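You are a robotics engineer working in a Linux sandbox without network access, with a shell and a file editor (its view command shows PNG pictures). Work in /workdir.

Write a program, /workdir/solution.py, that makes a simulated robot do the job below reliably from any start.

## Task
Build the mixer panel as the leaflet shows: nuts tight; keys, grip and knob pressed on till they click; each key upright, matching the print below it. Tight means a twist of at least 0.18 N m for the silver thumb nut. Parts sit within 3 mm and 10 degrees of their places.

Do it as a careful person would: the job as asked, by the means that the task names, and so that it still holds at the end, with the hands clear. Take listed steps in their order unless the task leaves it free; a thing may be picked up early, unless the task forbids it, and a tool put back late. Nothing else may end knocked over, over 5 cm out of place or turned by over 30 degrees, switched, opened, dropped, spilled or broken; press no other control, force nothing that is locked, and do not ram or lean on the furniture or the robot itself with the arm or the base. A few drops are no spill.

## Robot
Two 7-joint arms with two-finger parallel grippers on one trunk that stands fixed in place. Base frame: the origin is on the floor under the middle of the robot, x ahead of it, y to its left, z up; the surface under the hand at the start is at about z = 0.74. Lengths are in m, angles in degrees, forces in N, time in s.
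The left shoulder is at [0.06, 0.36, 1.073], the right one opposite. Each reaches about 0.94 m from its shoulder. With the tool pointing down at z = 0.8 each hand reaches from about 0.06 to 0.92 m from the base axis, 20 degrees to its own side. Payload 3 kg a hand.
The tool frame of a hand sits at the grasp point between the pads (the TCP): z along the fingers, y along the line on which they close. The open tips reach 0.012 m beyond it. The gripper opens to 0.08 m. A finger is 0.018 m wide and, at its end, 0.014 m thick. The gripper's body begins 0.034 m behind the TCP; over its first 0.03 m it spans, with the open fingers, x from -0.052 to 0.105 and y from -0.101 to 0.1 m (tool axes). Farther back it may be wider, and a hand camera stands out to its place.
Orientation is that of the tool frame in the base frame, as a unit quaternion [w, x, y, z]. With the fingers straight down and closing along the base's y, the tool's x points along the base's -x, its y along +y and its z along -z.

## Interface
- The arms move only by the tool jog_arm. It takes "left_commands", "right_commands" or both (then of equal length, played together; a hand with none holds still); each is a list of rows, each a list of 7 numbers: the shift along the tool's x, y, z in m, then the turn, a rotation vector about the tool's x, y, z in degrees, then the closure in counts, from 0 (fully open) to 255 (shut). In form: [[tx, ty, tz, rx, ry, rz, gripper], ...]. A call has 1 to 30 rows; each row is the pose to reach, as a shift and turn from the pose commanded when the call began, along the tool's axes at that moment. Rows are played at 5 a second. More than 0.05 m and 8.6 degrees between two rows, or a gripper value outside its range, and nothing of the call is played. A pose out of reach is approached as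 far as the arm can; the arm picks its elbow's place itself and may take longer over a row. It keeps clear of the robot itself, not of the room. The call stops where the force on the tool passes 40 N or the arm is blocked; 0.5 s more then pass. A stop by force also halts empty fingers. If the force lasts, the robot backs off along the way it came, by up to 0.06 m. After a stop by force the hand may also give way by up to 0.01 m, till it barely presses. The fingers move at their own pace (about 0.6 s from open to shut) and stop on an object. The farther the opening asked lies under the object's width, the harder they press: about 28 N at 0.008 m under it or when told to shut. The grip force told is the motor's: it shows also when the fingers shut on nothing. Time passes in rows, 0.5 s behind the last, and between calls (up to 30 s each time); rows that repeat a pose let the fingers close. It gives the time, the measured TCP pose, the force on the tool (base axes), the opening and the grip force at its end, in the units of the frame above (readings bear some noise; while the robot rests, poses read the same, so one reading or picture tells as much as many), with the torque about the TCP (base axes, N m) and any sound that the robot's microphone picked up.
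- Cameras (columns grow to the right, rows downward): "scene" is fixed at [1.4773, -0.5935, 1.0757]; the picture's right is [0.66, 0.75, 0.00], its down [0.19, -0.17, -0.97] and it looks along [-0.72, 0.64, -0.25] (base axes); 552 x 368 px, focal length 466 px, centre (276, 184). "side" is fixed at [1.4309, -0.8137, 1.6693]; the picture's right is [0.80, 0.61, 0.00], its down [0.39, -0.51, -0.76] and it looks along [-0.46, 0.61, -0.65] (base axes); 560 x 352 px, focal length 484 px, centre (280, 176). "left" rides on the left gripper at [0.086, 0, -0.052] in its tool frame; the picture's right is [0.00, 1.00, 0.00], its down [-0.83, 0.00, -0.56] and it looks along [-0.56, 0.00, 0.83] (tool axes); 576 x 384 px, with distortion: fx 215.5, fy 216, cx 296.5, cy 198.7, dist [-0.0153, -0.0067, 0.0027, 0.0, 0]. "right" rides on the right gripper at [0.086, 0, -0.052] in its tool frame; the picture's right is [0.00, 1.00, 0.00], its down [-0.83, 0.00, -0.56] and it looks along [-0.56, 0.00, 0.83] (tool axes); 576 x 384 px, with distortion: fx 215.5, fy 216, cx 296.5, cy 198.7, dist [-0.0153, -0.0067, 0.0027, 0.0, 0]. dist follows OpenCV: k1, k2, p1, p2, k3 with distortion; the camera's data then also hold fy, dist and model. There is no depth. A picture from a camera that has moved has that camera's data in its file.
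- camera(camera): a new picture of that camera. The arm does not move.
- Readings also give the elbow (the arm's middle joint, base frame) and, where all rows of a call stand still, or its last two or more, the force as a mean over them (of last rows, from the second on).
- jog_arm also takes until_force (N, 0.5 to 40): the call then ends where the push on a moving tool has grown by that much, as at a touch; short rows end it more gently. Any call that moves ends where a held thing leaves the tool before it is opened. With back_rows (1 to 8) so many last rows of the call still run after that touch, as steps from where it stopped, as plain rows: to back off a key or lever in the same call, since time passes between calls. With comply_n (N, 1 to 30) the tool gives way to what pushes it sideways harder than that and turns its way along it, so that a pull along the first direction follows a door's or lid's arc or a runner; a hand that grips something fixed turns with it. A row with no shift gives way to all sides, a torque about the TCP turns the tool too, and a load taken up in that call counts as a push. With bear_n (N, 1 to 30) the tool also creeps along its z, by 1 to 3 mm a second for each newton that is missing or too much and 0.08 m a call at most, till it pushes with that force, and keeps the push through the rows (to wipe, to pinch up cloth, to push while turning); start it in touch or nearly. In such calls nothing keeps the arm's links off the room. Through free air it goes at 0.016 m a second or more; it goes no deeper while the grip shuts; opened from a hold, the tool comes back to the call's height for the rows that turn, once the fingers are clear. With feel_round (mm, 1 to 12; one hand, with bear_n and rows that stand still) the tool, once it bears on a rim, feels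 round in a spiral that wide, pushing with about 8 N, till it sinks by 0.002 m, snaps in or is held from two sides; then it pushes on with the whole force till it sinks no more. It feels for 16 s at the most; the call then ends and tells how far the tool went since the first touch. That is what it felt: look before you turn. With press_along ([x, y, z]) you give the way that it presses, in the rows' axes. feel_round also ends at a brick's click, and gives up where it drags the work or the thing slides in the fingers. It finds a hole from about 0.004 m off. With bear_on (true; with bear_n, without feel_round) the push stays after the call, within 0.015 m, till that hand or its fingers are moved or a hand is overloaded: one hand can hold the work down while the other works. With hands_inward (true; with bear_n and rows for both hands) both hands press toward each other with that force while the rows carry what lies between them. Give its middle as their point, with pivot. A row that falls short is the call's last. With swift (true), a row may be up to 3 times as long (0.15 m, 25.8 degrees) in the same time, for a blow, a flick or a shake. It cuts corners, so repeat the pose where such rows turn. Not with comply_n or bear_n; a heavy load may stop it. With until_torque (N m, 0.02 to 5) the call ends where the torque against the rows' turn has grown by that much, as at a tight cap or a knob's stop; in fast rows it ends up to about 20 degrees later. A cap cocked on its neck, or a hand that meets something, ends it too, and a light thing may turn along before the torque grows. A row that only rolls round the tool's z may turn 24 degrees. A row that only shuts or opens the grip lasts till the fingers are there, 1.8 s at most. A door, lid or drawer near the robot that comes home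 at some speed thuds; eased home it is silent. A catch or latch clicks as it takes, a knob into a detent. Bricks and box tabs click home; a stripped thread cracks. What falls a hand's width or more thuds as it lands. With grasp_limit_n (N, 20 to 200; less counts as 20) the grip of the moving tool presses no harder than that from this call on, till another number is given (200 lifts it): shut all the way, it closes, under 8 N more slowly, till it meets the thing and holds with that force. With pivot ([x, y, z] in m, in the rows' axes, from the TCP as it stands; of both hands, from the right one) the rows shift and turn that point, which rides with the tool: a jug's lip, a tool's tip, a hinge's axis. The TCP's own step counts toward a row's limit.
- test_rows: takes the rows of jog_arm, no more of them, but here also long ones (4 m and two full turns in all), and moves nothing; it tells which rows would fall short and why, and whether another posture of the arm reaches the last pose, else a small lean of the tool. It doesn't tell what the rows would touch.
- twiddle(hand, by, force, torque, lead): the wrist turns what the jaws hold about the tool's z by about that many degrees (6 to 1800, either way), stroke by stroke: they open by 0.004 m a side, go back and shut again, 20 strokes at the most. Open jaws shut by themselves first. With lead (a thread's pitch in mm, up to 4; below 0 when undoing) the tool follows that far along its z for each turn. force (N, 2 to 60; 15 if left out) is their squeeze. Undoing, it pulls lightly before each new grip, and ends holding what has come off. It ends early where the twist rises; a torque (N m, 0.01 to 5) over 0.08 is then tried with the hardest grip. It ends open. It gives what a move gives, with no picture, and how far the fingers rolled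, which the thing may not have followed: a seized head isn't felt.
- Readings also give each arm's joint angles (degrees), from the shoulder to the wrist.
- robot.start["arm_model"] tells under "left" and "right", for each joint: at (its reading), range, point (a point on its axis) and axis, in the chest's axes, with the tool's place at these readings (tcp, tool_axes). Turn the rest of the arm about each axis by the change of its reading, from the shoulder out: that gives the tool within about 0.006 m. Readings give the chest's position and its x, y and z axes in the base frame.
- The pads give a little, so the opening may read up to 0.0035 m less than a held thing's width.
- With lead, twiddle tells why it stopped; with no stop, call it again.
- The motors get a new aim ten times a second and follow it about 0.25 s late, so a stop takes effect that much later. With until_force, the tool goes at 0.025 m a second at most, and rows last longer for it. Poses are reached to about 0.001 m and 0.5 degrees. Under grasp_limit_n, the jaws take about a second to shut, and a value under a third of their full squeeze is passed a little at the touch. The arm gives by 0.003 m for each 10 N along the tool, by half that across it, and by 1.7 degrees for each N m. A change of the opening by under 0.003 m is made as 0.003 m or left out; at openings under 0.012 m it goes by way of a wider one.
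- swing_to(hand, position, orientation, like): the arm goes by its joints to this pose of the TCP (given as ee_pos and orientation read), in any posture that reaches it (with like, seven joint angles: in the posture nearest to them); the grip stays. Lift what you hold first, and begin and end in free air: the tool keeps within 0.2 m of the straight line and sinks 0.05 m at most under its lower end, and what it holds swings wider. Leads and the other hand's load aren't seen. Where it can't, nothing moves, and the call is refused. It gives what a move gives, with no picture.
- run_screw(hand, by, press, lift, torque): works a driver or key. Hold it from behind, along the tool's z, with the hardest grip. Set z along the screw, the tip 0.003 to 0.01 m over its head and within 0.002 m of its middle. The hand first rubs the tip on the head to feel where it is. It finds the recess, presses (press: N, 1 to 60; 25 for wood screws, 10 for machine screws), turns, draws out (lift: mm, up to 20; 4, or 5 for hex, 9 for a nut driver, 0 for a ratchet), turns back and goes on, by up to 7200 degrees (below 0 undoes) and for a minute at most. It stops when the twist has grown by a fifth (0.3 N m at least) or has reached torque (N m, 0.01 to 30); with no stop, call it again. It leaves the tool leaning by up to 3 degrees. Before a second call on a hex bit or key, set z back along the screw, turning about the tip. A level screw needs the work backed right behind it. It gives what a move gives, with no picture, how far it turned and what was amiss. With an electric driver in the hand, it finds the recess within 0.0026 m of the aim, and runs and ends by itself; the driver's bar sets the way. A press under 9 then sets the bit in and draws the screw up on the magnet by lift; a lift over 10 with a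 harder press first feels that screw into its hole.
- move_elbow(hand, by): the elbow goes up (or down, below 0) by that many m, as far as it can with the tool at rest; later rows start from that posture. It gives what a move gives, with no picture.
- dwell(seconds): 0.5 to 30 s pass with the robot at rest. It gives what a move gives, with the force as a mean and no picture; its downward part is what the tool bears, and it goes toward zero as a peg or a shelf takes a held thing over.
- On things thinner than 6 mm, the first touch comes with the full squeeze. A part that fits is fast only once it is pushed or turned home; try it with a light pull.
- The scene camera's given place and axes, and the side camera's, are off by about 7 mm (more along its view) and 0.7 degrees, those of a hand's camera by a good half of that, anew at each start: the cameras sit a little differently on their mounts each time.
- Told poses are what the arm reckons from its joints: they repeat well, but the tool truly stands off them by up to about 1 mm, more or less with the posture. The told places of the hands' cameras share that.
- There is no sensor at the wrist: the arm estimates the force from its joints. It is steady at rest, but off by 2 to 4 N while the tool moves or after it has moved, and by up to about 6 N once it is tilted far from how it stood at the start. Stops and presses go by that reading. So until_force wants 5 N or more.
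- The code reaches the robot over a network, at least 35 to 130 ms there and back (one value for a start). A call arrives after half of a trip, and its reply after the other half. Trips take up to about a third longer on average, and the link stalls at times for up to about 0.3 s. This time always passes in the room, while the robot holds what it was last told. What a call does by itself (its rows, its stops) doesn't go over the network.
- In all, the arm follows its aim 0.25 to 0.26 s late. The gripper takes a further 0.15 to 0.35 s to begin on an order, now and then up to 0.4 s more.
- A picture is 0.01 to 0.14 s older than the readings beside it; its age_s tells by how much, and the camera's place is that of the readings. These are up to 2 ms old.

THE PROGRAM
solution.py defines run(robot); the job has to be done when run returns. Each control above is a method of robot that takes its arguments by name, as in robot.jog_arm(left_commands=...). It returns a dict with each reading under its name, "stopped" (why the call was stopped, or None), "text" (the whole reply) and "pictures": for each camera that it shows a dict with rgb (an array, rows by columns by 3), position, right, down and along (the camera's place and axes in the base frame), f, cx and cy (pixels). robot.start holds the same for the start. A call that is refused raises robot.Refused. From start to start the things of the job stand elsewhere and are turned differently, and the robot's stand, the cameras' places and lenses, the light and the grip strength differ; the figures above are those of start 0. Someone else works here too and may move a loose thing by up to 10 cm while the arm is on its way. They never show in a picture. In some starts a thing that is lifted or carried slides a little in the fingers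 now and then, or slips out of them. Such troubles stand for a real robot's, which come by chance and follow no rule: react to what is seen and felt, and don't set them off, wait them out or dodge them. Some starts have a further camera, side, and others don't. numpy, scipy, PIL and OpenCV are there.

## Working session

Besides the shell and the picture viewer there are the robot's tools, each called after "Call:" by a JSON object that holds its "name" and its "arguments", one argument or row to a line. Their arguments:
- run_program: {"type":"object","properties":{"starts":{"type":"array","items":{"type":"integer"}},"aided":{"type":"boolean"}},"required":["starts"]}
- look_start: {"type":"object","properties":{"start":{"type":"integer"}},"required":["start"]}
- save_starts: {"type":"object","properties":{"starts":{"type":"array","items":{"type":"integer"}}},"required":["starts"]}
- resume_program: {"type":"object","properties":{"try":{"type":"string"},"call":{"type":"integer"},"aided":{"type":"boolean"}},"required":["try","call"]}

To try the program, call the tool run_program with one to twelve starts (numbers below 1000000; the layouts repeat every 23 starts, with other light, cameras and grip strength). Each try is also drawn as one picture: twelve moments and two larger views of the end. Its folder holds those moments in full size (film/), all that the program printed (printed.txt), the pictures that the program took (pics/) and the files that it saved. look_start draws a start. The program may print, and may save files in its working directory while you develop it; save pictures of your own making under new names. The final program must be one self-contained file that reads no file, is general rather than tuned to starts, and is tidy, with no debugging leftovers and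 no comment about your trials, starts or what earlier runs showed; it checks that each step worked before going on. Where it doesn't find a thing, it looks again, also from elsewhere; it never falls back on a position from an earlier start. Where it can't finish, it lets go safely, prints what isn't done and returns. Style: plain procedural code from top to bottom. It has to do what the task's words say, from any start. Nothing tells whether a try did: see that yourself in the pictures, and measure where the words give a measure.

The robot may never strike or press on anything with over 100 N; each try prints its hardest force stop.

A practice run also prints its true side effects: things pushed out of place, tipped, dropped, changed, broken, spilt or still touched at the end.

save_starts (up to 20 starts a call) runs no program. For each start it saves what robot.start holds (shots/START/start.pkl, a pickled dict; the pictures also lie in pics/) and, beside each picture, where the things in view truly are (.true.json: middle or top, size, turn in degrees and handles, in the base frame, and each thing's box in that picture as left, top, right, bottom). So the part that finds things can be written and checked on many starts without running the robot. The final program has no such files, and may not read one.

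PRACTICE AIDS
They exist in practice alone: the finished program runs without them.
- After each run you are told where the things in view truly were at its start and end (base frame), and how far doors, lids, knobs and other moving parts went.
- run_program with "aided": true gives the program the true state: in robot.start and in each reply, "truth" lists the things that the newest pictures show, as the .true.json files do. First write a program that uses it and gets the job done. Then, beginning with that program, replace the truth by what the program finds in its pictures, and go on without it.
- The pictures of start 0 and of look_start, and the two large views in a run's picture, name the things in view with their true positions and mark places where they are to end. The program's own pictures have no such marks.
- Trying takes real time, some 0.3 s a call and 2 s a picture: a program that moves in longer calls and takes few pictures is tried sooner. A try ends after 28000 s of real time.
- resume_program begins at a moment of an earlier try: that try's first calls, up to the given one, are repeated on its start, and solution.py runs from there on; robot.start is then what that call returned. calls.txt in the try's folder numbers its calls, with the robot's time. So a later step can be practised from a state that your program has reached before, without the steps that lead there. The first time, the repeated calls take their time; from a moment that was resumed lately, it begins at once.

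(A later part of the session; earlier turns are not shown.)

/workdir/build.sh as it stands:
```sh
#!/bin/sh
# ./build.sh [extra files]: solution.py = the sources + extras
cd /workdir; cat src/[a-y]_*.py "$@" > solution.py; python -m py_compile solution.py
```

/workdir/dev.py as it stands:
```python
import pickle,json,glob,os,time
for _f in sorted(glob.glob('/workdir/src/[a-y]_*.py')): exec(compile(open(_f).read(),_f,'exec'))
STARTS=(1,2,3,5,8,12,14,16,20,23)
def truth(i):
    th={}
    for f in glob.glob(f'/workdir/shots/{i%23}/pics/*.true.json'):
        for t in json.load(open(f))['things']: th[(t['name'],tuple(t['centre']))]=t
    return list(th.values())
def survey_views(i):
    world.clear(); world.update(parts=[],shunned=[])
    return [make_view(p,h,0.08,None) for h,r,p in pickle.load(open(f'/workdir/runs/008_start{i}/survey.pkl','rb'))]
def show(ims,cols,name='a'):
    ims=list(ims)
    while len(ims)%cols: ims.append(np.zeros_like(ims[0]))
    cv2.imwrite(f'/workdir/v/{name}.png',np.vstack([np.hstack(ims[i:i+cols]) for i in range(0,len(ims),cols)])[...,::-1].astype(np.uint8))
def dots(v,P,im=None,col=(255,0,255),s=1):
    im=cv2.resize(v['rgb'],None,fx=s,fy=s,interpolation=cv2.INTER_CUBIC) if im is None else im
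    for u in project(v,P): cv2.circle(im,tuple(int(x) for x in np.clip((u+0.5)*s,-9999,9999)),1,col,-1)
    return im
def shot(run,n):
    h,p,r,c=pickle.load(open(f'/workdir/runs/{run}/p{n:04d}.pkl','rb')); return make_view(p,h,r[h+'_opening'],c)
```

```bash
cd /workdir; cat src/j_carry.py src/g_robot.py src/l_fit.py
```

```text
# ---------------------------------------------------------------- planning to carry a part

PITCHES = (0, -11, 11, -20, 22, 34, 45)
JAW_PLAY = {"source": 0.011, "target": 0.006}    # how much wider than a part the jaws open to take it and to let it go
WIDTHS = {**dict.fromkeys(KEYS, 2 * KEY_HALF), "nut": 2 * NUT_RADIUS, "stray": 2 * NUT_RADIUS, "knob": 2 * KNOB_RADIUS,
          "grip": 2 * BAR_HALF}


def holds(kind, pose, awkward=False):
    """The ways to hold a part: the tool's pose in the part's frame, the width between the pads, and a cost.

    The awkward ones are many, and they cant the tool; they serve to get a small part out of a tight place.
    """
    def hold(point, yaw, pitch, cant=0, depth=0.006):
        return tool_pose(point, yaw, pitch) @ pose_of(np.zeros(3), turn("x", cant)) @ pose_of([0, 0, -depth])
    if kind in PIECES and not is_upright(pose):
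        rolled = pose_of(np.zeros(3), turn("x", roll_of(pose)))
        point = apply(rolled, [0, 0, BAR_HEIGHT]) if kind == "grip" else middle_of(kind, rolled)
        return [(inverse(rolled) @ hold(point, yaw, pitch, cant, 0.0085 + 0.0002 * abs(cant)), WIDTHS[kind], abs(pitch) / 30)
                for yaw in (90, -90) for pitch in (-26, -22, -11, 0, 11, 22, 34, 42, 47, 52) for cant in ((-6, 6) if awkward else (0,))]
    if kind == "board":
        sides = [((*HANDLES[kind], 0.013), yaw, 0.024, 0) for yaw in (90, -90)]
    elif kind == "plate":
        sides = [((*HANDLES[kind], 0.013), yaw, 0.024, 0) for yaw in (0, 180)]
    elif kind == "grip":
        sides = [((0, 0, BAR_HEIGHT - 0.002), yaw, 2 * BAR_HALF if yaw % 180 else 2 * BAR_RADIUS, 0.5 * (yaw % 180 == 0))
                 for yaw in (0, 90, 180, 270)]
    elif kind in KEYS:
        sides = [((0, 0, 0.012), yaw, 2 * KEY_HALF * np.abs(heading(yaw)).sum(), 3 * (yaw % 90 > 0))
                 for yaw in np.arange(0, 360, 7.5 if awkward else 15)]
    else:
        sides = [((0, 0, 0.011 if kind == "stray" else 0.013), yaw, WIDTHS[kind], 0) for yaw in ((0, 7.5) if awkward else (0,))]
    leans = itertools.product(range(-24, 53, 6), (-10, 0, 10)) if awkward else [(pitch, 0) for pitch in PITCHES]
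    return [(hold(point, yaw, pitch, cant, 0.006 + 0.00015 * abs(cant)), width, cost + abs(pitch) / 15 + abs(cant) / 5)
            for pitch, cant in leans for point, yaw, width, cost in sides]


def ways_to_hold(kind, pose, fitting=False, awkward=False):
    """Each hold with each hand. For fitting, the fingers point about down and lie flat on a key."""
    own = boxes_of([box_row(np.eye(4), block, 0.001) for block in BLOCKS.get(kind, [])])
    return [{"hand": hand, "hold": hold, "width": width, "cost": cost} for hold, width, cost in holds(kind, pose, awkward)
            if not (fitting and (tilt_of(hold) > 23 or cost >= 3))
            and least_distance(apply(hold, np.vstack([fingers_at(width + JAW_PLAY["source"]), PALM])), own) > 0
            for hand in HANDS]


def twins(kind, pose, step=15):
    """The poses of a part that can't be told from this one, or that serve as well."""
    if is_lying(pose) or kind in BLOCKS or kind in KEYS and is_upright(pose):
        return [pose]
    return [pose @ flat_pose(0, 0, yaw, 0) for yaw in range(0, 360, 90 if kind in KEYS else 180 if kind == "grip" else step)]


def easiest(hand, poses, hold, opening, boxes):
    """Of these poses of a part, the one at which the hand holds it best, and the cost; None if it can't."""
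    arms = [(posture(hand, pose @ hold), pose) for pose in poses if not is_shunned(hand, pose @ hold)]
    costs = [(arm["strain"] + abs(arm["roll"]) / 200, pose) for arm, pose in arms if arm]
    for cost, pose in sorted(costs, key=lambda entry: entry[0]):
        room = clearance(hand, pose @ hold, opening, boxes)
        if room > 0.0005 and all(clearance(hand, raised(pose @ hold, up), opening, boxes) > 0.0005 for up in (0.02, 0.05)):
            return pose, cost + 0.002 / min(room, 0.006)
    return None


def workable(part, ways, end, poses, keep=None):
    """The ways that work with one of these poses as their end, "source" or "target"; the easiest first."""
    boxes, found = obstacles(part), []
    for way in sorted(ways, key=lambda way: way["cost"]):
        if keep and len(found) >= keep and way["cost"] > found[keep - 1]["cost"]:
            break
        best = easiest(way["hand"], poses, way["hold"], way["width"] + JAW_PLAY[end], boxes)
        if best:
            found = sorted(found + [{**way, end: best[0], "cost": way["cost"] + best[1]}], key=lambda way: way["cost"])
    return found


def best_way(part, ways, end, poses):
    return next(iter(workable(part, ways, end, poses, 1)), None)


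def plan_carry(part, pose, targets, fitting=False):
    """The best way to take a part from a pose to one of the targets; None if no hand can do both."""
    taking = workable(part, ways_to_hold(part["kind"], pose, fitting), "source", twins(part["kind"], pose))
    return best_way(part, taking, "target", targets)


# ---------------------------------------------------------------- taking and putting down

def shape_points(kind):
    """Points all over a part's underside and flanks."""
    if kind in PIECES:
        return np.vstack([piece[::max(1, len(piece) // 16)] for piece in PIECES[kind]])
    half = np.array(HALF_SIZE[kind])
    return lattice((*-half, 0), (*half, 0.002), 0.016)


def take(part, plan):
    """Look at the part once more, grip it as planned and lift it a little."""
    hand, hold, width, kind = plan["hand"], plan["hold"], plan["width"], part["kind"]
    if kind != "stray":
        if kind in PIECES and panel_picture() is None:
            inspect_panel(near=plan["source"] @ hold)
        inspect(part, [hand], plan["source"] @ hold)
    source = min(twins(kind, part["pose"], 2), key=lambda pose: gap(pose, plan["source"])[1])
    tool, others = source @ hold, obstacles(part)
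    if gap(source, plan["source"])[0] > 0.02 or gap(source, plan["source"])[1] > 20 \
            or clearance(hand, tool, width + JAW_PLAY["source"], others) < -0.001:
        raise Trouble(f"the {part['name']} lies otherwise than planned")
    roomy = clearance(hand, tool, width + 0.02, others) > 0.002 and kind != "board"
    opening = width + (0.02 if roomy else JAW_PLAY["source"])
    travel(hand, raised(tool, 0.03), opening)
    if slide(hand, tool, 0.005, until_force=14)["stopped"]:
        shun(hand, tool)
        raise Moved(f"something is in the way at the {part['name']}")
    settle(hand, tool)
    narrowest = KEY_TOP if kind in KEYS or kind == "stray" else width
    if not narrowest - 0.005 < set_jaws(hand, narrowest - 0.012) < width + 0.003:
        set_jaws(hand, opening)
        part["exact"] = False
        raise Moved(f"the {part['name']} is not between the fingers")
    part.update(held=hand, pose=source, in_hand=inverse(tcp(hand)) @ source, width=width)
    robot_state[hand]["load"] = apply(part["in_hand"], shape_points(kind))
    slide(hand, raised(tool, 0.03), 0.01)
    check_held(part)


def is_held(part):
    hand = part["held"]
    return reading(hand, "opening") > robot_state[hand]["jaws"] + 0.004


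def check_held(part):
    if not is_held(part):
        raise Moved(f"the {part['name']} has left the fingers")


def let_go(part, wider=0.0):
    """Open the jaws and draw the hand up and away."""
    hand = part["held"]
    part.update(held=None, pose=tcp(hand) @ part["in_hand"])
    robot_state[hand]["load"] = None
    set_jaws(hand, part["width"] + JAW_PLAY["target"] + wider)
    slide(hand, raised(robot_state[hand]["aim"], 0.035), 0.012)


def lower(hand, goal, beyond=0.002, force=8):
    """Go straight down to a pose, slowly at the end, till a touch. Gives how far above that pose the tool stands."""
    start, slow = robot_state[hand]["aim"], raised(goal, 0.005)
    poses = (line(start, slow, 0.005) if start[2, 3] > slow[2, 3] else []) + line(slow, raised(goal, -beyond), 0.002)
    play(hand, poses + poses[-1:], until_force=force)
    return float(tcp(hand)[2, 3] - goal[2, 3])


def bear_down(hand, force, width=None):
    """Bear straight down for a while; with a width in mm, feel round for the hole first. Tells whether it clicked."""
    start = robot_state[hand]["aim"]
    feeling = {} if width is None else {"feel_round": width}
    return clicked(play(hand, [start] * 8, bear_n=force, press_along=[float(value) for value in -start[2, :3]], **feeling))


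def clicked(reply):
    return any(sound in str(reply.get("heard")) for sound in ("snap", "click"))


def put_down(part, target):
    """Bring a held part to a pose on the table and let it go. One that was rolled has to be looked at anew."""
    hand, kind, tool, roll = part["held"], part["kind"], target @ inverse(part["in_hand"]), roll_of(part["pose"])
    travel(hand, raised(tool, 0.025))
    lower(hand, tool, 0.0005)
    check_held(part)
    let_go(part, 0.004)
    if kind in PIECES:
        part.update(pose=resting(kind, *place_of(part)[:2], axis_yaw(part["pose"]), roll), exact=roll == roll_of(target))
    elif not is_askew(target):
        part["pose"] = flat_pose(*part["pose"][:2, 3], yaw_of(part["pose"]))


def carry_to_table(part, plan):
    take(part, plan)
    put_down(part, plan["target"])


# ---------------------------------------------------------------- moving and looking

WIDE_OPEN = 0.08


def note(reply):
    robot_state["readings"].update({name: value for name, value in reply.items() if name != "pictures"})
    robot_state["reply"] = reply
    return reply


def reading(hand, name):
    return np.array(robot_state["readings"][f"{hand}_{name}"], float)


def tcp(hand):
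    w, x, y, z = reading(hand, "orientation")
    return pose_of(reading(hand, "ee_pos"), Rotation.from_quat([x, y, z, w]).as_matrix())


def connect(robot):
    robot_state.clear()
    world.clear()
    world.update(parts=[], shunned=[])
    robot_state.update(robot=robot, readings={})
    note(robot.start)
    for hand in HANDS:
        robot_state[hand] = {"aim": tcp(hand), "jaws": WIDE_OPEN, "correction": None, "mounts": [], "load": None}


def play(hand, poses, jaws=None, **options):
    """Lead the tool through poses that lie a row apart. Gives the last reply."""
    arm = robot_state[hand]
    arm["jaws"] = arm["jaws"] if jaws is None else jaws
    closure = int(round(255 * (1 - np.clip(arm["jaws"] / WIDE_OPEN, 0, 1))))
    for first in range(0, len(poses), 30):
        steps = [difference(arm["aim"], pose) for pose in poses[first:first + 30]]
        rows = [[*map(float, step[:3]), *map(float, np.degrees(step[3:])), closure] for step in steps]
        reply = note(robot_state["robot"].jog_arm(**{f"{hand}_commands": rows}, **options))
        arm["aim"] = poses[first:first + 30][-1]
        distance, angle = gap(arm["aim"], tcp(hand))
        if reply["stopped"] or "bear_n" in options or distance > 0.008 or angle > 4:
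            arm["aim"] = tcp(hand)
            break
    return reply


def line(start, goal, step=0.02):
    """Poses along a short straight way."""
    distance, angle = gap(start, goal)
    count = int(max(distance / step, angle / 6)) + 1
    return [nudged(start, difference(start, goal) * k / count) for k in range(1, count + 1)]


def slide(hand, goal, step=0.02, jaws=None, **options):
    return play(hand, line(robot_state[hand]["aim"], goal, step) + [goal], jaws, **options)


def set_jaws(hand, opening):
    """Open or shut the jaws. Gives the opening that they reach."""
    play(hand, [robot_state[hand]["aim"]] * 3, opening)
    return float(reading(hand, "opening"))


def settle(hand, goal):
    """Take out what the tool stands off a pose that it was sent to."""
    arm = robot_state[hand]
    for _ in range(2):
        distance, angle = gap(tcp(hand), goal)
        if distance < 0.0005 and angle < 0.4 or distance > 0.01:
            break
        slide(hand, arm["aim"] @ inverse(tcp(hand)) @ goal)
    arm["aim"] = goal


def raise_elbow(hand):
    """Bring the elbow back up where it has drifted to the side."""
    arm = posture(hand, tcp(hand))
    if arm is not None and np.linalg.norm(arm["elbow"] - reading(hand, "elbow")) > 0.07:
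        try:
            note(robot_state["robot"].move_elbow(hand=hand, by=float(max(0.01, arm["elbow"][2] - reading(hand, "elbow")[2]))))
        except robot_state["robot"].Refused:
            pass


def resting_pose(hand):
    return tool_pose([0.5, 0.5 * SIDE[hand], 1.1], 15 * SIDE[hand])


def shun(hand, tool):
    """Note a pose that did not work, so that the next try at this step goes another way."""
    world["shunned"].append((hand, tool))


def is_shunned(hand, tool):
    return any(hand == which and np.linalg.norm((tool - pose)[:2, 3]) < 0.012 and abs((tool - pose)[2, 3]) < 0.04
               and gap(tool, pose)[1] < 25 for which, pose in world["shunned"])


def travel(hand, goal, jaws=None, make_room=True):
    """Bring the tool to a pose by a clear way; the other arm steps aside first."""
    other = HANDS[1 - HANDS.index(hand)]
    if make_room and gap(robot_state[other]["aim"], resting_pose(other))[0] > 0.02:
        travel(other, resting_pose(other), make_room=False)
    arm = robot_state[hand]
    for _ in range(3):
        opening = max(float(reading(hand, "opening")), arm["jaws"] if jaws is None else jaws)
        poses = route(hand, arm["aim"], goal, opening, obstacles(), arm["load"])
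        if poses is None:
            shun(hand, goal)
            raise NoWay(f"the {hand} hand finds no clear way")
        reply = play(hand, poses or [goal], jaws)
        if reply["stopped"] and (arm["load"] is not None or "force" in reply["stopped"]):
            if "force" in reply["stopped"]:
                shun(hand, goal)
            raise Trouble(f"the {hand} hand was stopped on its way: {reply['stopped']}")
        if gap(tcp(hand), goal)[0] < 0.008 and gap(tcp(hand), goal)[1] < 4:
            raise_elbow(hand)
            return
        raise_elbow(hand)
    shun(hand, goal)
    raise Trouble(f"the {hand} hand does not get to its place")


def look(hand):
    """A view of this hand's camera."""
    arm = robot_state[hand]
    picture = robot_state["robot"].camera(camera=hand)["pictures"][hand]
    arm["mounts"].append(difference(NOMINAL_MOUNT, inverse(tcp(hand)) @ told_camera(picture)))
    arm["view"] = view_of(hand, picture, float(reading(hand, "opening")))
    return arm["view"]


def view_of(hand, picture, opening=WIDE_OPEN):
    arm = robot_state[hand]
    return make_view(picture, hand, opening, arm["correction"], nudged(NOMINAL_MOUNT, np.median(arm["mounts"], 0)))


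def look_from(hand, pose, jaws=WIDE_OPEN):
    travel(hand, pose, jaws)
    return look(hand)


def in_picture(hand, tool, points):
    """The share of points that the camera would see above the fingers."""
    camera = tool @ NOMINAL_MOUNT
    column, row = project(robot_state[hand]["view"], points, camera).T
    ahead = (points - camera[:3, 3]) @ camera[:3, 2] > 0.02
    return float(np.mean(ahead & (column > 15) & (column < 560) & (row > 10) & (row < 250)))


def vantage_points(hand, target, distances):
    """Tool poses from which the camera sees a place, each with the slant of that sight and the arm's strain."""
    boxes, poses = obstacles(), []
    for yaw, ahead, pitch, distance in itertools.product(range(0, 360, 20), (6, 22, 38), (-18, 0, 18, 35), distances):
        ray = np.sin(np.radians(ahead - pitch)) * heading(yaw) - np.cos(np.radians(ahead - pitch)) * UP
        tool = tool_pose(np.zeros(3), yaw, pitch)
        tool[:3, 3] = target - distance * ray - tool[:3, :3] @ CAMERA_PLACE
        if clearance(hand, tool, WIDE_OPEN, boxes) > 0.012 and not is_shunned(hand, tool):
            poses.append((tool, abs(ahead - pitch), posture(hand, tool)["strain"] + abs(pitch) / 60))
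    return poses


def effort(hand, tool, start=None):
    """How far the hand has to go and turn."""
    start = robot_state[hand]["aim"] if start is None else start
    return gap(start, tool)[0] / 0.2 + abs(unwound(hand, tool) - unwound(hand, start)) / 45 \
        + np.linalg.norm(start[:3, 2] - tool[:3, 2])


# ---------------------------------------------------------------- fitting the board and the plate

SEAT_HEIGHT = {"chassis": 0.0, "board": 0.0183, "plate": 0.0274}
HOVER_HEIGHT = {"board": 0.052, "plate": 0.072}


def measure_in_hand(view, part):
    """Enter how a flat part sits between the fingers."""
    best = None
    for sag in (0, -0.06, 0.06):
        guess = nudged(view["tool"], [0, 0, 0, 0, sag, 0]) @ part["in_hand"]
        pose, share, _ = fit_edges([view], EDGES[part["kind"]], guess, (16, 12, 8, 5, 3, 2, 1.5), range(6))
        if best is None or share > best[1]:
            best = (pose, share)
    if best[1] < 0.4:
        raise Trouble(f"the {part['name']} does not sit right in the hand")
    part["in_hand"] = inverse(view["tool"]) @ best[0]
    robot_state[part["held"]]["load"] = apply(part["in_hand"], shape_points(part["kind"]))


def fit_flat(name):
    """Lower the board or the plate over the studs."""
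    part, height = part_named(name), SEAT_HEIGHT[name]
    if not lies_on_panel(part):
        bring_chassis()
    if not part["exact"]:
        inspect(part)
    plan = plan_flat(part, seat(0, 0, height))
    hand, hover = plan["hand"], HOVER_HEIGHT[name] - height
    if not lies_on_panel(part):
        inspect_panel([hand], plan["target"] @ plan["hold"])
    if gap(seat(0, 0, height), plan["target"])[0] > 0.01:
        raise Moved("the panel is not where it was")
    take(part, plan)
    travel(hand, raised(seat(0, 0, height) @ plan["hold"], hover + 0.008))
    measure_in_hand(look(hand), part)
    tool = seat(0, 0, height) @ inverse(part["in_hand"])
    slide(hand, raised(tool, hover))
    settle(hand, raised(tool, hover))
    lower(hand, tool, 0.002)
    for width in (3, 5):
        if tcp(hand)[2, 3] - tool[2, 3] > 0.003 and is_held(part):
            bear_down(hand, 10, width)
    check_held(part)
    if tcp(hand)[2, 3] - tool[2, 3] > 0.003:
        raise Moved(f"the {name} does not go down over the studs")
    let_go(part)
    part.update(fitted=True, pose=seat(0, 0, height))
    try:
        inspect_panel([hand])
    except Moved:
        part.update(fitted=False, exact=False)
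        raise
```

```bash
cd /workdir; cat mock.py t4.py; cat src/z_dev.py; ls worlds; ./build.sh; (timeout 500 python3 t4.py 1 2 > v/m12.txt 2>&1 &) ; sleep 45; cat v/m12.txt | tail -30
```

```text
# kinematic mock: no vision, parts are where the world says
import dev
from dev import *
from t1 import setup
import sys, traceback
G=dev.__dict__
class Mock:
    Refused=RuntimeError
    def __init__(s): s.calls=0; s.t=0; s.pose={h:resting_pose(h) for h in HANDS}; s.open={h:.08 for h in HANDS}
    def reply(s):
        r=dict(stopped=None,clock=s.t,text='')
        for h in HANDS:
            x,y,z,w=Rotation.from_matrix(s.pose[h][:3,:3]).as_quat(); a=posture(h,s.pose[h])
            r.update({h+'_ee_pos':s.pose[h][:3,3],h+'_orientation':[w,x,y,z],h+'_opening':s.open[h],h+'_elbow':a['elbow'] if a else np.zeros(3),h+'_wrist_force':[0,0,0],h+'_grip_force':0})
        return r
    def jog_arm(s,**k):
        h='left' if 'left_commands' in k else 'right'; rows=np.array(k[h+'_commands']); s.calls+=1; s.t+=.2*len(rows)+.6
        d=np.diff(np.vstack([np.zeros(6),rows[:,:6]]),axis=0)
        assert np.linalg.norm(d[:,:3],axis=1).max()<=.05,'row too long'
        s.pose[h]=nudged(robot_state[h]['aim'],np.r_[rows[-1,:3],np.radians(rows[-1,3:6])])
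        want=.08*(1-rows[-1,6]/255); st=[f.name for f in traceback.extract_stack()]
        s.open[h]=want
        if 'set_jaws' in st and 'take' in st or robot_state[h]['load'] is not None: s.open[h]=want+.0105
        return dict(s.reply(),heard='snap' if 'bear_n' in k else None)
def mock(i):
    setup(i); m=Mock(); world['shunned']=[]
    robot_state.update(robot=m,readings=m.reply())
    for h in HANDS: robot_state[h].update(jaws=.08,load=None,correction=None,mounts=[],view=VIEW)
    return m
VIEW=survey_views(1)[0]
G['look']=lambda hand: VIEW
for n in ('measure_small','measure_large','measure_panel'): G[n]=lambda *a: None
G['measure_in_hand']=lambda *a: 1
G['fit_edges']=lambda v,m,p,*a,**k:(p,1,None)
G['search']=lambda: world.update(outdated=False)
def _ex(p):
    look_from(*best_vantage(p)); p.update(exact=True); p['name']=p['name'] or p['kind']
G['examine']=_ex
G['closer_looks']=lambda p: []
G['log']=lambda *a: None; G['mm']=G['brief']=lambda *a:''
if __name__=='__main__':
  for i in map(int,sys.argv[1:]):
    m=mock(i)
    for name,f in (('chassis',bring_chassis),('board',lambda:fit_flat('board')),('plate',lambda:fit_flat('plate'))):
        t0=time.time()
        try: f(); print(i,name,m.calls,round(m.t),round(time.time()-t0,1),flush=True)
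        except Exception as e: print(i,name,traceback.format_exc()[-900:],flush=True); break
import mock, sys, traceback, dev, plot, io, contextlib
from mock import *
G['fit_outline']=lambda v,k,p,*a:(p,1)
Mock.twiddle=lambda s,**k: dict(s.reply(),text='twist',stopped='the twist at the wrist rose to the torque asked for')
_route=route; N={}
def rt(*a):
    r=_route(*a)
    if r is None: pickle.dump((world,{k:v for k,v in robot_state.items() if k!='robot'},a),open(f'v/route{N["i"]}.pkl','wb'))
    return r
G['route']=rt
_take=take
def tk(*a): N['takes']+=1; return _take(*a)
G['take']=tk
def full(i):
    if os.path.exists(f'worlds/{i}.pkl'):
        m=mock(1); w=pickle.load(open(f'worlds/{i}.pkl','rb')); world.clear(); world.update(w); return m
    m=mock(i); keep=dict(world); V=survey_views(i); world.update(keep)
    for k in ('red','green'):
        for n,p in enumerate(p for p in small_parts() if p['kind']==k): p['name']=f'{k} {n+1}'
    S=spot_small(V[:8],covered_boxes())
    for kind in ('grip','knob','yellow'):
        at=[p for k,p in S if k==kind]
        if at: world['parts'].append(dict(kind=kind,name=kind,pose=resting(kind,*at[0][:2],i*37,90*(kind=='grip')),exact=True,fitted=False))
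    return m
def job(i,m):
    N.update(i=i,takes=0)
    steps=[('chassis',bring_chassis),('board',lambda:fit_flat('board')),('plate',lambda:fit_flat('plate'))]
    steps+=[('nut',lambda s=s:screw_on(s)) for s in STUDS]+[(k,lambda k=k:press_on(k)) for k in ['red']*4+['green']*4+['yellow','white','knob','grip']]
    out=[]; T=time.time()
    for name,f in steps:
        t0=time.time(); c=N['takes']; buf=io.StringIO()
        def g():
            try: f()
            except Trouble:
                if not buf.getvalue(): plot.plot(name=f'map{i}'); pickle.dump((world,{k:v for k,v in robot_state.items() if k!='robot'}),open(f'v/fail{i}.pkl','wb'))
                if buf.getvalue().count('\n')>=3: raise KeyError
                raise
        try:
            with contextlib.redirect_stdout(buf): attempt(g)
            if N['takes']-c!=1 or time.time()-t0>6: out.append(f'{name[:3]}{N["takes"]-c}/{time.time()-t0:.0f}')
            if buf.getvalue(): out.append(f'[{buf.getvalue().strip()}]'.replace('\n',';'))
        except (Trouble,KeyError) as e: out.append(f'FAIL {name}: {set(buf.getvalue().splitlines())}'); break
    print(i,panel()[:2,3].round(2),round(yaw_of(panel())),'calls',m.calls,'takes',N['takes'],f'{time.time()-T:.0f}s',*out,flush=True)
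if __name__=='__main__':
  for i in map(int,sys.argv[1:]): job(i,full(i))


import pickle, time, traceback, sys
LOG = open('log.txt', 'w')
def log(*a):
    print(f"[{len(CALLS)} {robot_state.get('readings', {}).get('clock', 0):.0f}s]", *a, file=LOG, flush=True)
CALLS = []
def mm(v): return np.round(np.asarray(v) * 1000, 1).tolist()
def brief(p): return f"{mm(p[:3, 3])} y{yaw_of(p):.1f} t{tilt_of(p):.1f}"
class Spy:
    def __init__(self, robot): self.r = robot; self.start = robot.start; self.Refused = robot.Refused
    def __getattr__(self, name):
        def call(**k):
            r = getattr(self.r, name)(**k); CALLS.append(name)
            h = k.get('hand') or k.get('camera') or ('left' if 'left_commands' in k else 'right')
            st = [f.name for f in traceback.extract_stack()[-7:-1]]
            o = {a: b for a, b in k.items() if 'commands' not in a and a not in ('hand', 'camera')}
            if name == 'camera':
                arm = robot_state.get(h, {})
                pickle.dump((h, r['pictures'][h], dict(robot_state['readings'], text=''), arm.get('correction')), open(f'p{len(CALLS):04d}.pkl', 'wb'))
                log('camera', h, '/'.join(st[-4:]))
            elif h + '_ee_pos' in r:
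                log(name, h, len(k.get(h + '_commands', [])), '/'.join(st[-4:-1]), o or '', mm(r[h + '_ee_pos']), 'F', r[h + '_wrist_force'], 'o', r[h + '_opening'], r[h + '_grip_force'], 'STOP ' + r['stopped'] if r['stopped'] else '',
                    {a: b for a, b in r.items() if not a.startswith(('left', 'right', 'chest')) and a not in ('text', 'pictures', 'truth', 'clock', 'stopped')} or '')
                if o or name != 'jog_arm' or r['stopped']: print('      ', ' | '.join(l for l in r['text'].splitlines() if not l.startswith(('left_', 'right_', 'chest', 'clock'))), file=LOG, flush=True)
            else: log(name, r.get('text'))
            return r
        return call
def checkpoint(name):
    pickle.dump((world, {k: v for k, v in robot_state.items() if k != 'robot'}, len(CALLS)), open(f'cp_{name}.pkl', 'wb'))
def restore(robot, path):
    w, s, n = pickle.load(open(path, 'rb')); world.clear(); world.update(w); robot_state.clear(); robot_state.update(s); robot_state['robot'] = robot; world.setdefault('shunned', []); CALLS[:] = [''] * n; note(robot.start)
def dump():
    for p in world['parts']: log('  ', p['kind'], p['name'], mm(place_of(p)), round(yaw_of(p['pose']), 1), p.get('exact'), p['fitted'])
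def traced(name, show=lambda *a, **k: ''):
    f = globals()[name]
    def g(*a, **k):
        t0 = time.time(); r = f(*a, **k)
        log('>>', name, show(r, *a), f'{time.time() - t0:.1f}s'); return r
    g.__name__ = name; globals()[name] = g
traced('plan_strokes', lambda r, *a: [(int(m), len(p) - 1, brief(p[-1])) for m, s, p in r])
traced('measure_large', lambda r, v, p: (p['name'], brief(p['pose'])))
traced('measure_small', lambda r, v, p: (p['name'], brief(p['pose'])))
traced('measure_panel', lambda r, v: brief(panel()))
traced('measure_in_hand', lambda r, v, p: mm(p['in_hand'][:3, 3]))
traced('lower', lambda r, *a: mm(r))
traced('take', lambda r, p, plan: (p['name'], plan['hand'], round(tilt_of(p['pose'] @ plan['hold'])), round(plan['cost'], 1), mm(difference(inverse(plan['hold']), p['in_hand']))))
traced('put_down', lambda r, p, t: (p['name'], brief(p['pose'])))
traced('search', lambda r: ' '.join(sorted(p['kind'] for p in loose_parts())))
traced('examine', lambda r, p: (p['name'], roll_of(p['pose']), brief(p['pose'])))
traced('stray_on_panel', lambda r, k: r is not None and brief(r))
_attempt, _print = attempt, print
def print(*a, **k):
    if 'file' not in k: log('TROUBLE', *a, '/'.join(f.name for f in traceback.extract_tb(sys.exc_info()[2])))
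    _print(*a, **k)
STEP = [0]
def attempt(step, *a):
    STEP[0] += 1
    if STEP[0] <= world.get('step', 0): return
    _attempt(step, *a); world['step'] = STEP[0]; log('DONE', step.__name__, a); checkpoint(str(STEP[0]))
_run, _connect = run, connect
RESUME = None
def connect(robot):
    st = robot.start
    if not RESUME or st.get('clock') == 0: return _connect(robot)
    def miss(path):
        s = pickle.load(open('/workdir/runs/' + path + '.pkl', 'rb'))[1]
        if 'clock' in st: return abs(st['clock'] - s['readings']['clock']) + np.abs(np.subtract(st['left_ee_pos'], s['readings']['left_ee_pos'])).sum()
        return min(np.abs(np.subtract(p['position'], s[h]['view']['picture']['position'])).sum() for h, p in st['pictures'].items())
    path = min(RESUME, key=miss); restore(robot, '/workdir/runs/' + path + '.pkl'); log('RESUMED', path, miss(path))
def run(robot):
    try: _run(Spy(robot))
    except Exception: log(traceback.format_exc()); _print(traceback.format_exc()[-300:])
    checkpoint('end'); _print('steps', world.get('step'), 'calls', len(CALLS))ls: cannot access 'worlds': No such file or directory
```

```bash
cd /workdir; sleep 100; cat v/m12.txt | tail -30; cat src/h_survey.py
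```

```text
1 [0.64 0.06] 58 calls 590 takes 54 117s cha4/7 red2/2 red2/3 gre2/3 yel2/3 whi2/3 FAIL grip: {'no hand can bring the grip to its place'}


# ---------------------------------------------------------------- finding things

def part_named(name):
    return next((part for part in world["parts"] if part["name"] == name), None)


def small_parts():
    return [part for part in world["parts"] if part["kind"] in PIECES]


def place_of(part):
    return middle_of(part["kind"], part["pose"]) if part["kind"] in PIECES else part["pose"][:3, 3]


def covered_boxes():
    """The boxes in whose pictures no loose small part is to be looked for."""
    rows = fixture_rows()
    for part in world["parts"]:
        if part["kind"] in BLOCKS:
            top = WALL_TOP if part["kind"] == "chassis" else 0.003
            rows += part_rows(part) + [box_row(part["pose"], (0, 0, *HALF_SIZE[part["kind"]], top), 0)]
        elif part["fitted"]:
            rows += part_rows(part)
    return boxes_of(rows)


def panel():
    return part_named("chassis")["pose"]


def seat(x, y, z):
    return panel() @ pose_of([x, y, z])


def nut_on(stud):
    return next((part for part in small_parts() if part["fitted"] and part["kind"] == "nut"
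                 and np.linalg.norm(apply(inverse(panel()), place_of(part))[:2] - stud) < 0.01), None)


def top_layer():
    return next(part for part in map(part_named, reversed(BLOCKS)) if part and (part["fitted"] or part["kind"] == "chassis"))


def flats_left():
    return [part for part in map(part_named, HANDLES) if part and not part["fitted"]]


def lies_on_panel(part):
    points = apply(inverse(panel()) @ part["pose"], outline(0, 0, *HALF_SIZE[part["kind"]], 0, 0.02)[:, :3])
    return within(*points.T[:2], (0, 0, *HALF_SIZE["chassis"]), -0.015).any() or gap(part["pose"], panel())[0] < 0.06


def move_panel(pose):
    """Enter the chassis' pose; what is fitted moves with it."""
    change = flat_pose(*pose[:2, 3], yaw_of(pose)) @ inverse(panel())
    for part in world["parts"]:
        if part["fitted"] or part["kind"] == "chassis":
            part["pose"] = change @ part["pose"]


def overview():
    """Views of the whole table from high above."""
    views, near = [], min(HANDS, key=lambda hand: gap(robot_state[hand]["aim"], resting_pose(hand))[0] < 0.02)
    for hand in sorted(HANDS, key=lambda hand: hand != near):
        for x, y, pitch in ((0.74, 0.22, 3), (0.52, 0.33, 25)):
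            travel(hand, tool_pose([x, y * SIDE[hand], 1.12], 0, pitch), WIDE_OPEN, make_room="inland" in world)
            views.append(look(hand))
    return views


def map_room(views):
    shares = colour_map(views)
    table = spot_table(shares)
    world.update(inland=ndimage.distance_transform_edt(table) * CELL, fixtures=spot_fixtures(views, shares, table), margins={})


def list_large(views):
    """Enter the panel and the large parts that are not yet on it. Gives the names of those not found."""
    missing = []
    for name in reversed(BLOCKS):
        part = part_named(name)
        of_panel = part is not None and (part["fitted"] or name == "chassis")
        if of_panel and (part is not top_layer() or any(map(lies_on_panel, flats_left()))):
            continue
        level = part["pose"][2, 3] if of_panel else TABLE
        pose, score = best_match(colour_map(views, level), lambda x, y: pattern(name, x, y), 0.19, world["inland"] > 0.02, z=level)
        if of_panel and gap(pose, part["pose"])[1] > 90:
            pose = pose @ flat_pose(0, 0, 180, 0)
        if score < 0.42:
            missing.append(name)
        elif part is None:
            world["parts"].append({"name": name, "kind": name, "pose": pose, "exact": False, "fitted": False})
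        elif gap(pose, part["pose"])[0] > 0.012 or gap(pose, part["pose"])[1] > 6:
            move_panel(pose) if of_panel else part.update(pose=pose)
            part["exact"] = False
    return missing


def loose_parts():
    return [part for part in small_parts() if not part["fitted"]]


def strike_off(parts):
    world["parts"] = [part for part in world["parts"] if not any(part is other for other in parts)]


def list_small(views, anew=True):
    """Enter the loose small parts in these views; what is known of one that has not moved is kept."""
    unseen = loose_parts()
    for kind, place in spot_small(views, covered_boxes()):
        same = [part for part in loose_parts() if np.linalg.norm(place_of(part)[:2] - place[:2]) < 0.012
                and part["kind"] in (kind, "white" if kind == "nut" else kind)]
        unseen = [part for part in unseen if not any(part is other for other in same)]
        if not same:
            world["parts"].append({"name": None, "kind": kind, "pose": resting(kind, *place[:2], 0), "exact": False,
                                   "fitted": False})
    strike_off(unseen if anew else [])


def closer_looks(place):
    """Views from lower down that cover the table piece by piece, beginning near a place."""
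    spots = np.stack([MAP_X, MAP_Y, np.full_like(MAP_X, TABLE)], -1)[10::36, 4::48].reshape(-1, 3)
    for spot in sorted(spots[cell_values(world["inland"], spots) > 0], key=lambda spot: np.linalg.norm(spot - place)):
        choices = [(slant / 15 + strain + effort(hand, tool) / 2, hand, tool)
                   for hand in HANDS for tool, slant, strain in vantage_points(hand, spot, (0.28,))]
        if choices and distances(spot[None], boxes_of(fixture_rows())).min(initial=1) > -0.04:
            yield look_from(*min(choices, key=lambda choice: choice[0])[1:])


def search():
    """Look over the table and list all parts anew."""
    views = overview()
    map_room(views)
    missing = list_large(views)
    for view in closer_looks(np.array([0.8, 0.0, TABLE])) if missing else ():
        views.append(view)
        missing = list_large(views)
        if not missing:
            break
    if missing:
        raise Trouble(f"not found: {', '.join(missing)}")
    list_small(views)
    world["outdated"] = False


def spot_near(views, part, level=None):
    """A rough pose of a large part that lies at most a hand's width from where it was."""
    near = np.hypot(MAP_X - part["pose"][0, 3], MAP_Y - part["pose"][1, 3]) < 0.13
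    yaws = np.arange(-87, 88, 3) + yaw_of(part["pose"])
    yaws = yaws if part["fitted"] or part["kind"] == "chassis" else np.r_[yaws, yaws + 180]
    level = part["pose"][2, 3] if level is None else level
    return best_match(colour_map(views, level), lambda x, y: pattern(part["kind"], x, y), 0.19, near, yaws, level)[0]


def calibrate(hand):
    """Find how this hand's camera truly sits, from views all round the nearest flat part."""
    for part in sorted(map(part_named, ("plate", "board")), key=lambda p: np.linalg.norm(place_of(p) - shoulder_of(hand))):
        points = apply(part["pose"], EDGES[part["kind"]][::5, :3])
        choices = [(tool, strain + 6 * (1 - in_picture(hand, tool, points)))
                   for tool, _, strain in vantage_points(hand, place_of(part), (0.17, 0.24))
                   if in_picture(hand, tool, points) > 0.55]
        chosen = []
        while choices and len(chosen) < 6:
            chosen.append(max(choices, key=lambda c: min([100] + [gap(c[0], tool)[1] + 150 * gap(c[0], tool)[0]
                                                                 for tool in chosen]) - 8 * c[1])[0])
        views = []
        for tool in sorted(chosen, key=lambda tool: posture(hand, tool)["roll"]):
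            views.append(look_from(hand, tool))
            if len(views) == 1:
                part["pose"] = spot_near(views, part)
        robot_state[hand]["correction"] = solve_mount(views, part["kind"], part["pose"])
        if robot_state[hand]["correction"] is not None:
            views = [view_of(hand, view["picture"]) for view in views]
            part["pose"] = fit_edges(views, EDGES[part["kind"]], part["pose"])[0]
            return
        if views and gap(spot_near(views[-1:], part), part["pose"])[0] > 0.015:
            raise Moved(f"the {part['name']} is not where it was")
    raise Trouble(f"the {hand} hand's camera could not be calibrated")


def survey():
    """Map the room, calibrate both cameras and list the parts."""
    if not world["parts"]:
        for hand in HANDS:
            slide(hand, raised(tcp(hand), max(0.0, 1.12 - tcp(hand)[2, 3])), jaws=WIDE_OPEN)
        search()
    for hand in HANDS[::-1]:
        if robot_state[hand]["correction"] is None:
            calibrate(hand)
    search()
```

```bash
cd /workdir; cat v/m12.txt; cat t5.py; cat src/k_shift.py | sed -n 1,175p
```

```text
1 [0.64 0.06] 58 calls 590 takes 54 117s cha4/7 red2/2 red2/3 gre2/3 yel2/3 whi2/3 FAIL grip: {'no hand can bring the grip to its place'}
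from dev import *
import sys
def why(hand,pose,op,boxes):
    a=posture(hand,pose)
    if a is None: return (-1,'reach')
    g={'fing':apply(pose,fingers_at(op)),'palm':apply(pose,PALM)}; F=boxes_of(fixture_rows())
    r=[(min(least_distance(v,boxes),v[:,2].min()-TABLE),k+('F' if least_distance(v,F)<=least_distance(v,boxes) else '')) for k,v in g.items()]+[(least_distance(a['limbs'],boxes,LIMB_RADIUS),'limb')]
    return min(r)
def load(i):
    w,s=pickle.load(open(f'v/fail{i}.pkl' if isinstance(i,int) else i,'rb'))[:2]; world.clear(); world.update(w); world.setdefault('shunned',[]); robot_state.update(s)
def explain(i,name):
    load(i)
    p=min((p for p in loose_parts() if p['name']==name or p['kind']==name),key=lambda p:np.linalg.norm(place_of(p)-panel()[:3,3]))
    print(i,name,place_of(p).round(3),'leaflet local',apply(inverse(world['fixtures'][0][1]),place_of(p)).round(3))
    B=obstacles(p)
    place=PLACES.get(p['name']) or STUDS[sum(q['fitted'] for q in small_parts())]
    for h in HANDS:
        S=sorted(((min(why(h,raised(q@H,u),w_+.011,B) for u in (0,.02,.05)),round(tilt_of(q@H)),round(yaw_of(q@H))) for H,w_,c in holds(p['kind'],p['pose']) for q in twins(p['kind'],p['pose'])),reverse=True)
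        T=sorted(((min(why(h,raised(q@H,u),w_+.006,B) for u in (0,.02,.05)),round(tilt_of(q@H)),round(yaw_of(q@H))) for H,w_,c in holds(p['kind'],panel()) for q in twins(p['kind'],seat(*place,HOME[p['kind']])) if tilt_of(q@H)<24 and c<3),reverse=True)
        f=lambda S:[(round(a*1e3),b,c,d) for (a,b),c,d in S[:4]]
        print('  ',h,f(S),f(T))
if __name__=='__main__':
  for a in sys.argv[1:]: i,n=a.split(':'); explain(int(i) if i.isdigit() else i,n)


# ---------------------------------------------------------------- making room

UPRIGHT_REACH = 0.775   # how far from its shoulder a hand works with the fingers straight down


def footprint_row(kind, pose, margin=0.0):
    return box_row(pose, (0, 0, *HALF_SIZE[kind], 0.05), margin)


def solid_rows(part):
    """The boxes that a large part has to stay clear of when it slides."""
    return boxes_of(fixture_rows(), [footprint_row(other["kind"], other["pose"]) for other in world["parts"]
                                     if other["kind"] in BLOCKS and other is not part and not other["fitted"]])


def in_the_way(zone):
    """The loose small parts that lie in a zone of boxes."""
    return [part for part in loose_parts()
            if distances(place_of(part)[None], zone).min() < (0.026 if part["kind"] == "grip" else 0.015)]


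def free_spots(part, zone, prices):
    """Places on the table with room round them, outside a zone; the cheapest first."""
    spots = np.stack([MAP_X, MAP_Y, np.full_like(MAP_X, TABLE)], -1)[::3, ::3].reshape(-1, 3)
    reach = np.min([stretch(hand, spots) for hand in HANDS], 0)
    spots = spots[(cell_values(world["inland"], spots) > 0.04) & (reach < 0.84) & (reach > 0.3) & (spots[:, 0] > 0.3)]
    room = distances(spots, np.vstack([obstacles(part), zone])).min(1) - (0.012 if part["kind"] == "grip" else 0)
    spots, room = spots[room > 0.022], room[room > 0.022]
    cramped = (0.07 - distances(spots, boxes_of(fixture_rows())).min(1, initial=1)).clip(0)
    chosen = []
    for spot in spots[np.argsort(prices(spots) + (0.045 - room).clip(0) * 25 + 15 * cramped)]:
        if all(np.linalg.norm(spot - other) > 0.028 for other in chosen):
            chosen.append(spot)
            yield spot


def set_aside(part, zone, prices, then=None, roll=None):
    """Move a small part to a free spot; then(pose) tells whether what is to follow can be done from there."""
    kind, pose = part["kind"], part["pose"]
    taking = workable(part, ways_to_hold(kind, pose), "source", twins(kind, pose), 16 if roll is None else None)
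    if not taking and then is None and roll is None:
        taking = workable(part, ways_to_hold(kind, pose, awkward=True), "source", twins(kind, pose), 6)
    roll = roll_of(pose) if roll is None else roll
    for spot in itertools.islice(free_spots(part, zone, prices), 25 if taking else 0):
        targets = [resting(kind, *spot[:2], yaw, roll) for yaw in range(0, 360, 15)]
        for _ in range(1 if kind in ("nut", "knob") and roll == 0 else 8):
            plan = best_way(part, taking, "target", targets)
            if plan is None:
                break
            if then is None or then(plan["target"]):
                carry_to_table(part, plan)
                return True
            targets = [target for target in targets if gap(target, plan["target"])[1] > 25]
    return False


def prices_near(place, hands=None):
    """Prices of spots: low near a place, and where one hand works easily, or else each of the given hands."""
    def prices(spots):
        shortfalls = {hand: (0.04 - cell_values(work_margin(hand), spots)).clip(0) for hand in HANDS}
        if hands is None:
            return np.linalg.norm(spots - place, axis=1) + 3 * np.minimum(*shortfalls.values())
        return 0.2 * np.linalg.norm(spots - place, axis=1) + sum(8 * shortfalls[hand] for hand in hands)
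    return prices


def clear_out(zone, reserved):
    """Move the small parts that lie in a zone to spots outside the reserved one."""
    while in_the_way(zone):
        for part in sorted(in_the_way(zone), key=lambda p: min(effort(h, tool_pose(place_of(p), 0)) for h in HANDS)):
            if not confirm(part) or set_aside(part, np.vstack([zone, reserved]), prices_near(place_of(part))):
                break
        else:
            if not make_room_round(in_the_way(zone)[0], np.vstack([zone, reserved])):
                raise NoWay("a small part can't be moved out of the way")


def make_room_round(part, zone):
    """Move a neighbour away from a small part that no hand can take. Tells whether there was one to move."""
    place = place_of(part)
    around = boxes_of(zone, [box_row(flat_pose(*place[:2], 0), (0, 0, 0.04, 0.04, 0.02), 0)])
    for other in sorted(loose_parts(), key=lambda other: np.linalg.norm(place_of(other) - place))[1:]:
        if np.linalg.norm(place_of(other) - place) < 0.06 and (not confirm(other) or set_aside(other, around, prices_near(place))):
            return True
    return False


# ---------------------------------------------------------------- sliding the chassis into reach

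SLIDING_RADIUS = 0.135  # the lever of the table's friction against turning
STROKE_STEP = 0.02


def placed(states, points):
    """Points of the chassis, for states of x, y and yaw in radians."""
    cos, sin = np.cos(states[:, 2:]), np.sin(states[:, 2:])
    x, y = np.array(points)[:, :2].T
    return np.stack([states[:, :1] + cos * x - sin * y, states[:, 1:2] + sin * x + cos * y], -1)


def local_places(states, points):
    """Where places on the table lie in the chassis' frame, for each state."""
    cos, sin = np.cos(states[:, 2:]), np.sin(states[:, 2:])
    x, y = np.moveaxis(points - states[:, None, :2], -1, 0)
    return np.stack([cos * x + sin * y, cos * y - sin * x], -1)


def room_map(boxes):
    """Per cell, the distance to these boxes at the table's level."""
    cells = np.stack([MAP_X, MAP_Y, np.full_like(MAP_X, TABLE)], -1).reshape(-1, 3)
    return np.min([distances(cells, np.array([box]))[:, 0] for box in boxes] + [np.full(len(cells), 1.0)], 0).reshape(MAP_X.shape)


def work_margin(hand):
    """Per cell, by how much the hand can work there with the fingers straight down; below 0 where it can't."""
    if hand not in world["margins"]:
        fixtures, cells = boxes_of(fixture_rows()), np.stack([MAP_X, MAP_Y], -1)
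        coarse = np.full(MAP_X[::5, ::5].shape, 0.05, np.float32)
        for cell in map(tuple, np.argwhere(stretch(hand, cells[::5, ::5]) < UPRIGHT_REACH + 0.03)):
            place = np.append(cells[::5, ::5][cell], TABLE + 0.04)
            arm = posture(hand, tool_pose(place, bearing(hand, place)))
            if arm is not None:
                coarse[cell] = least_distance(arm["limbs"], fixtures, LIMB_RADIUS)
        world["margins"][hand] = np.min([ndimage.map_coordinates(coarse, np.indices(MAP_X.shape) / 5, order=1, mode="nearest") - 0.01,
                                        UPRIGHT_REACH - stretch(hand, cells), stretch(hand, cells) - 0.3, MAP_X - 0.27,
                                        room_map(fixtures) - 0.068], 0)
    return world["margins"][hand]


def common_ground():
    """Places on the table where one hand can pass a small part to the other."""
    both = (np.minimum(*map(work_margin, HANDS)) > 0.004) & (world["inland"] > 0.04)
    return np.c_[MAP_X[both], MAP_Y[both], np.full(both.sum(), TABLE)]


def work_left():
    """The places on the panel where something is still to be done."""
    done = [part["name"] for part in small_parts() if part["fitted"]]
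    return [stud for stud in STUDS if not (nut_on(stud) or {}).get("tight")] \
        + [place for name, place in PLACES.items() if name not in done]


def margin_of(states):
    """By how much the work left lies where the hands can do it, and the chassis leaves common ground free."""
    margin = cell_values(np.maximum(*map(work_margin, HANDS)), placed(states, work_left())).min(1)
    if len(common_ground()):
        ends = cv2.convexHull(common_ground()[:, :2].astype(np.float32))[:, 0]
        margin = np.minimum(margin, (np.abs(local_places(states, ends)) - HALF_SIZE["chassis"]).max((1, 2)) - 0.04)
    return margin


def drawbacks(states, least):
    """What it costs, in strokes, to go on with the chassis standing so; infinite where the next work can't be done.

    For the board and the plate alone it may stand where it has to be moved on from. It should not bar their
    way, nor stand beyond the hand on whose side they lie.
    """
    margin = margin_of(states)
    costs = np.where(margin > least, 60 * (0.015 - margin).clip(0), 9 if flats_left() else np.inf)
    for part in flats_left():
        place = apply(part["pose"], [*HANDLES[part["kind"]], 0])
        own = [hand for hand in HANDS if cell_values(work_margin(hand), place) > 0.02] \
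            or [min(HANDS, key=lambda hand: stretch(hand, place))]
        reached = {hand: cell_values(work_margin(hand), placed(states, [HANDLES[part["kind"]]])[:, 0]) > least for hand in HANDS}
        costs += np.where(np.any([reached[hand] for hand in own], 0), 0, np.where(reached["left"] | reached["right"], 3, np.inf))
        crossed = np.vstack([apply(pose, outline(0, 0, *HALF_SIZE[part["kind"]], 0, 0.05)[:, :3]) for pose in corridor(part)])
        barring = np.abs(local_places(states[costs < np.inf], crossed[:, :2])) - HALF_SIZE["chassis"] < 0.005 + least
        costs[costs < np.inf] += 12 * barring.all(-1).any(1)
    return costs


def spread(states):
    """States as points whose distance tells how far the studs have to go."""
```

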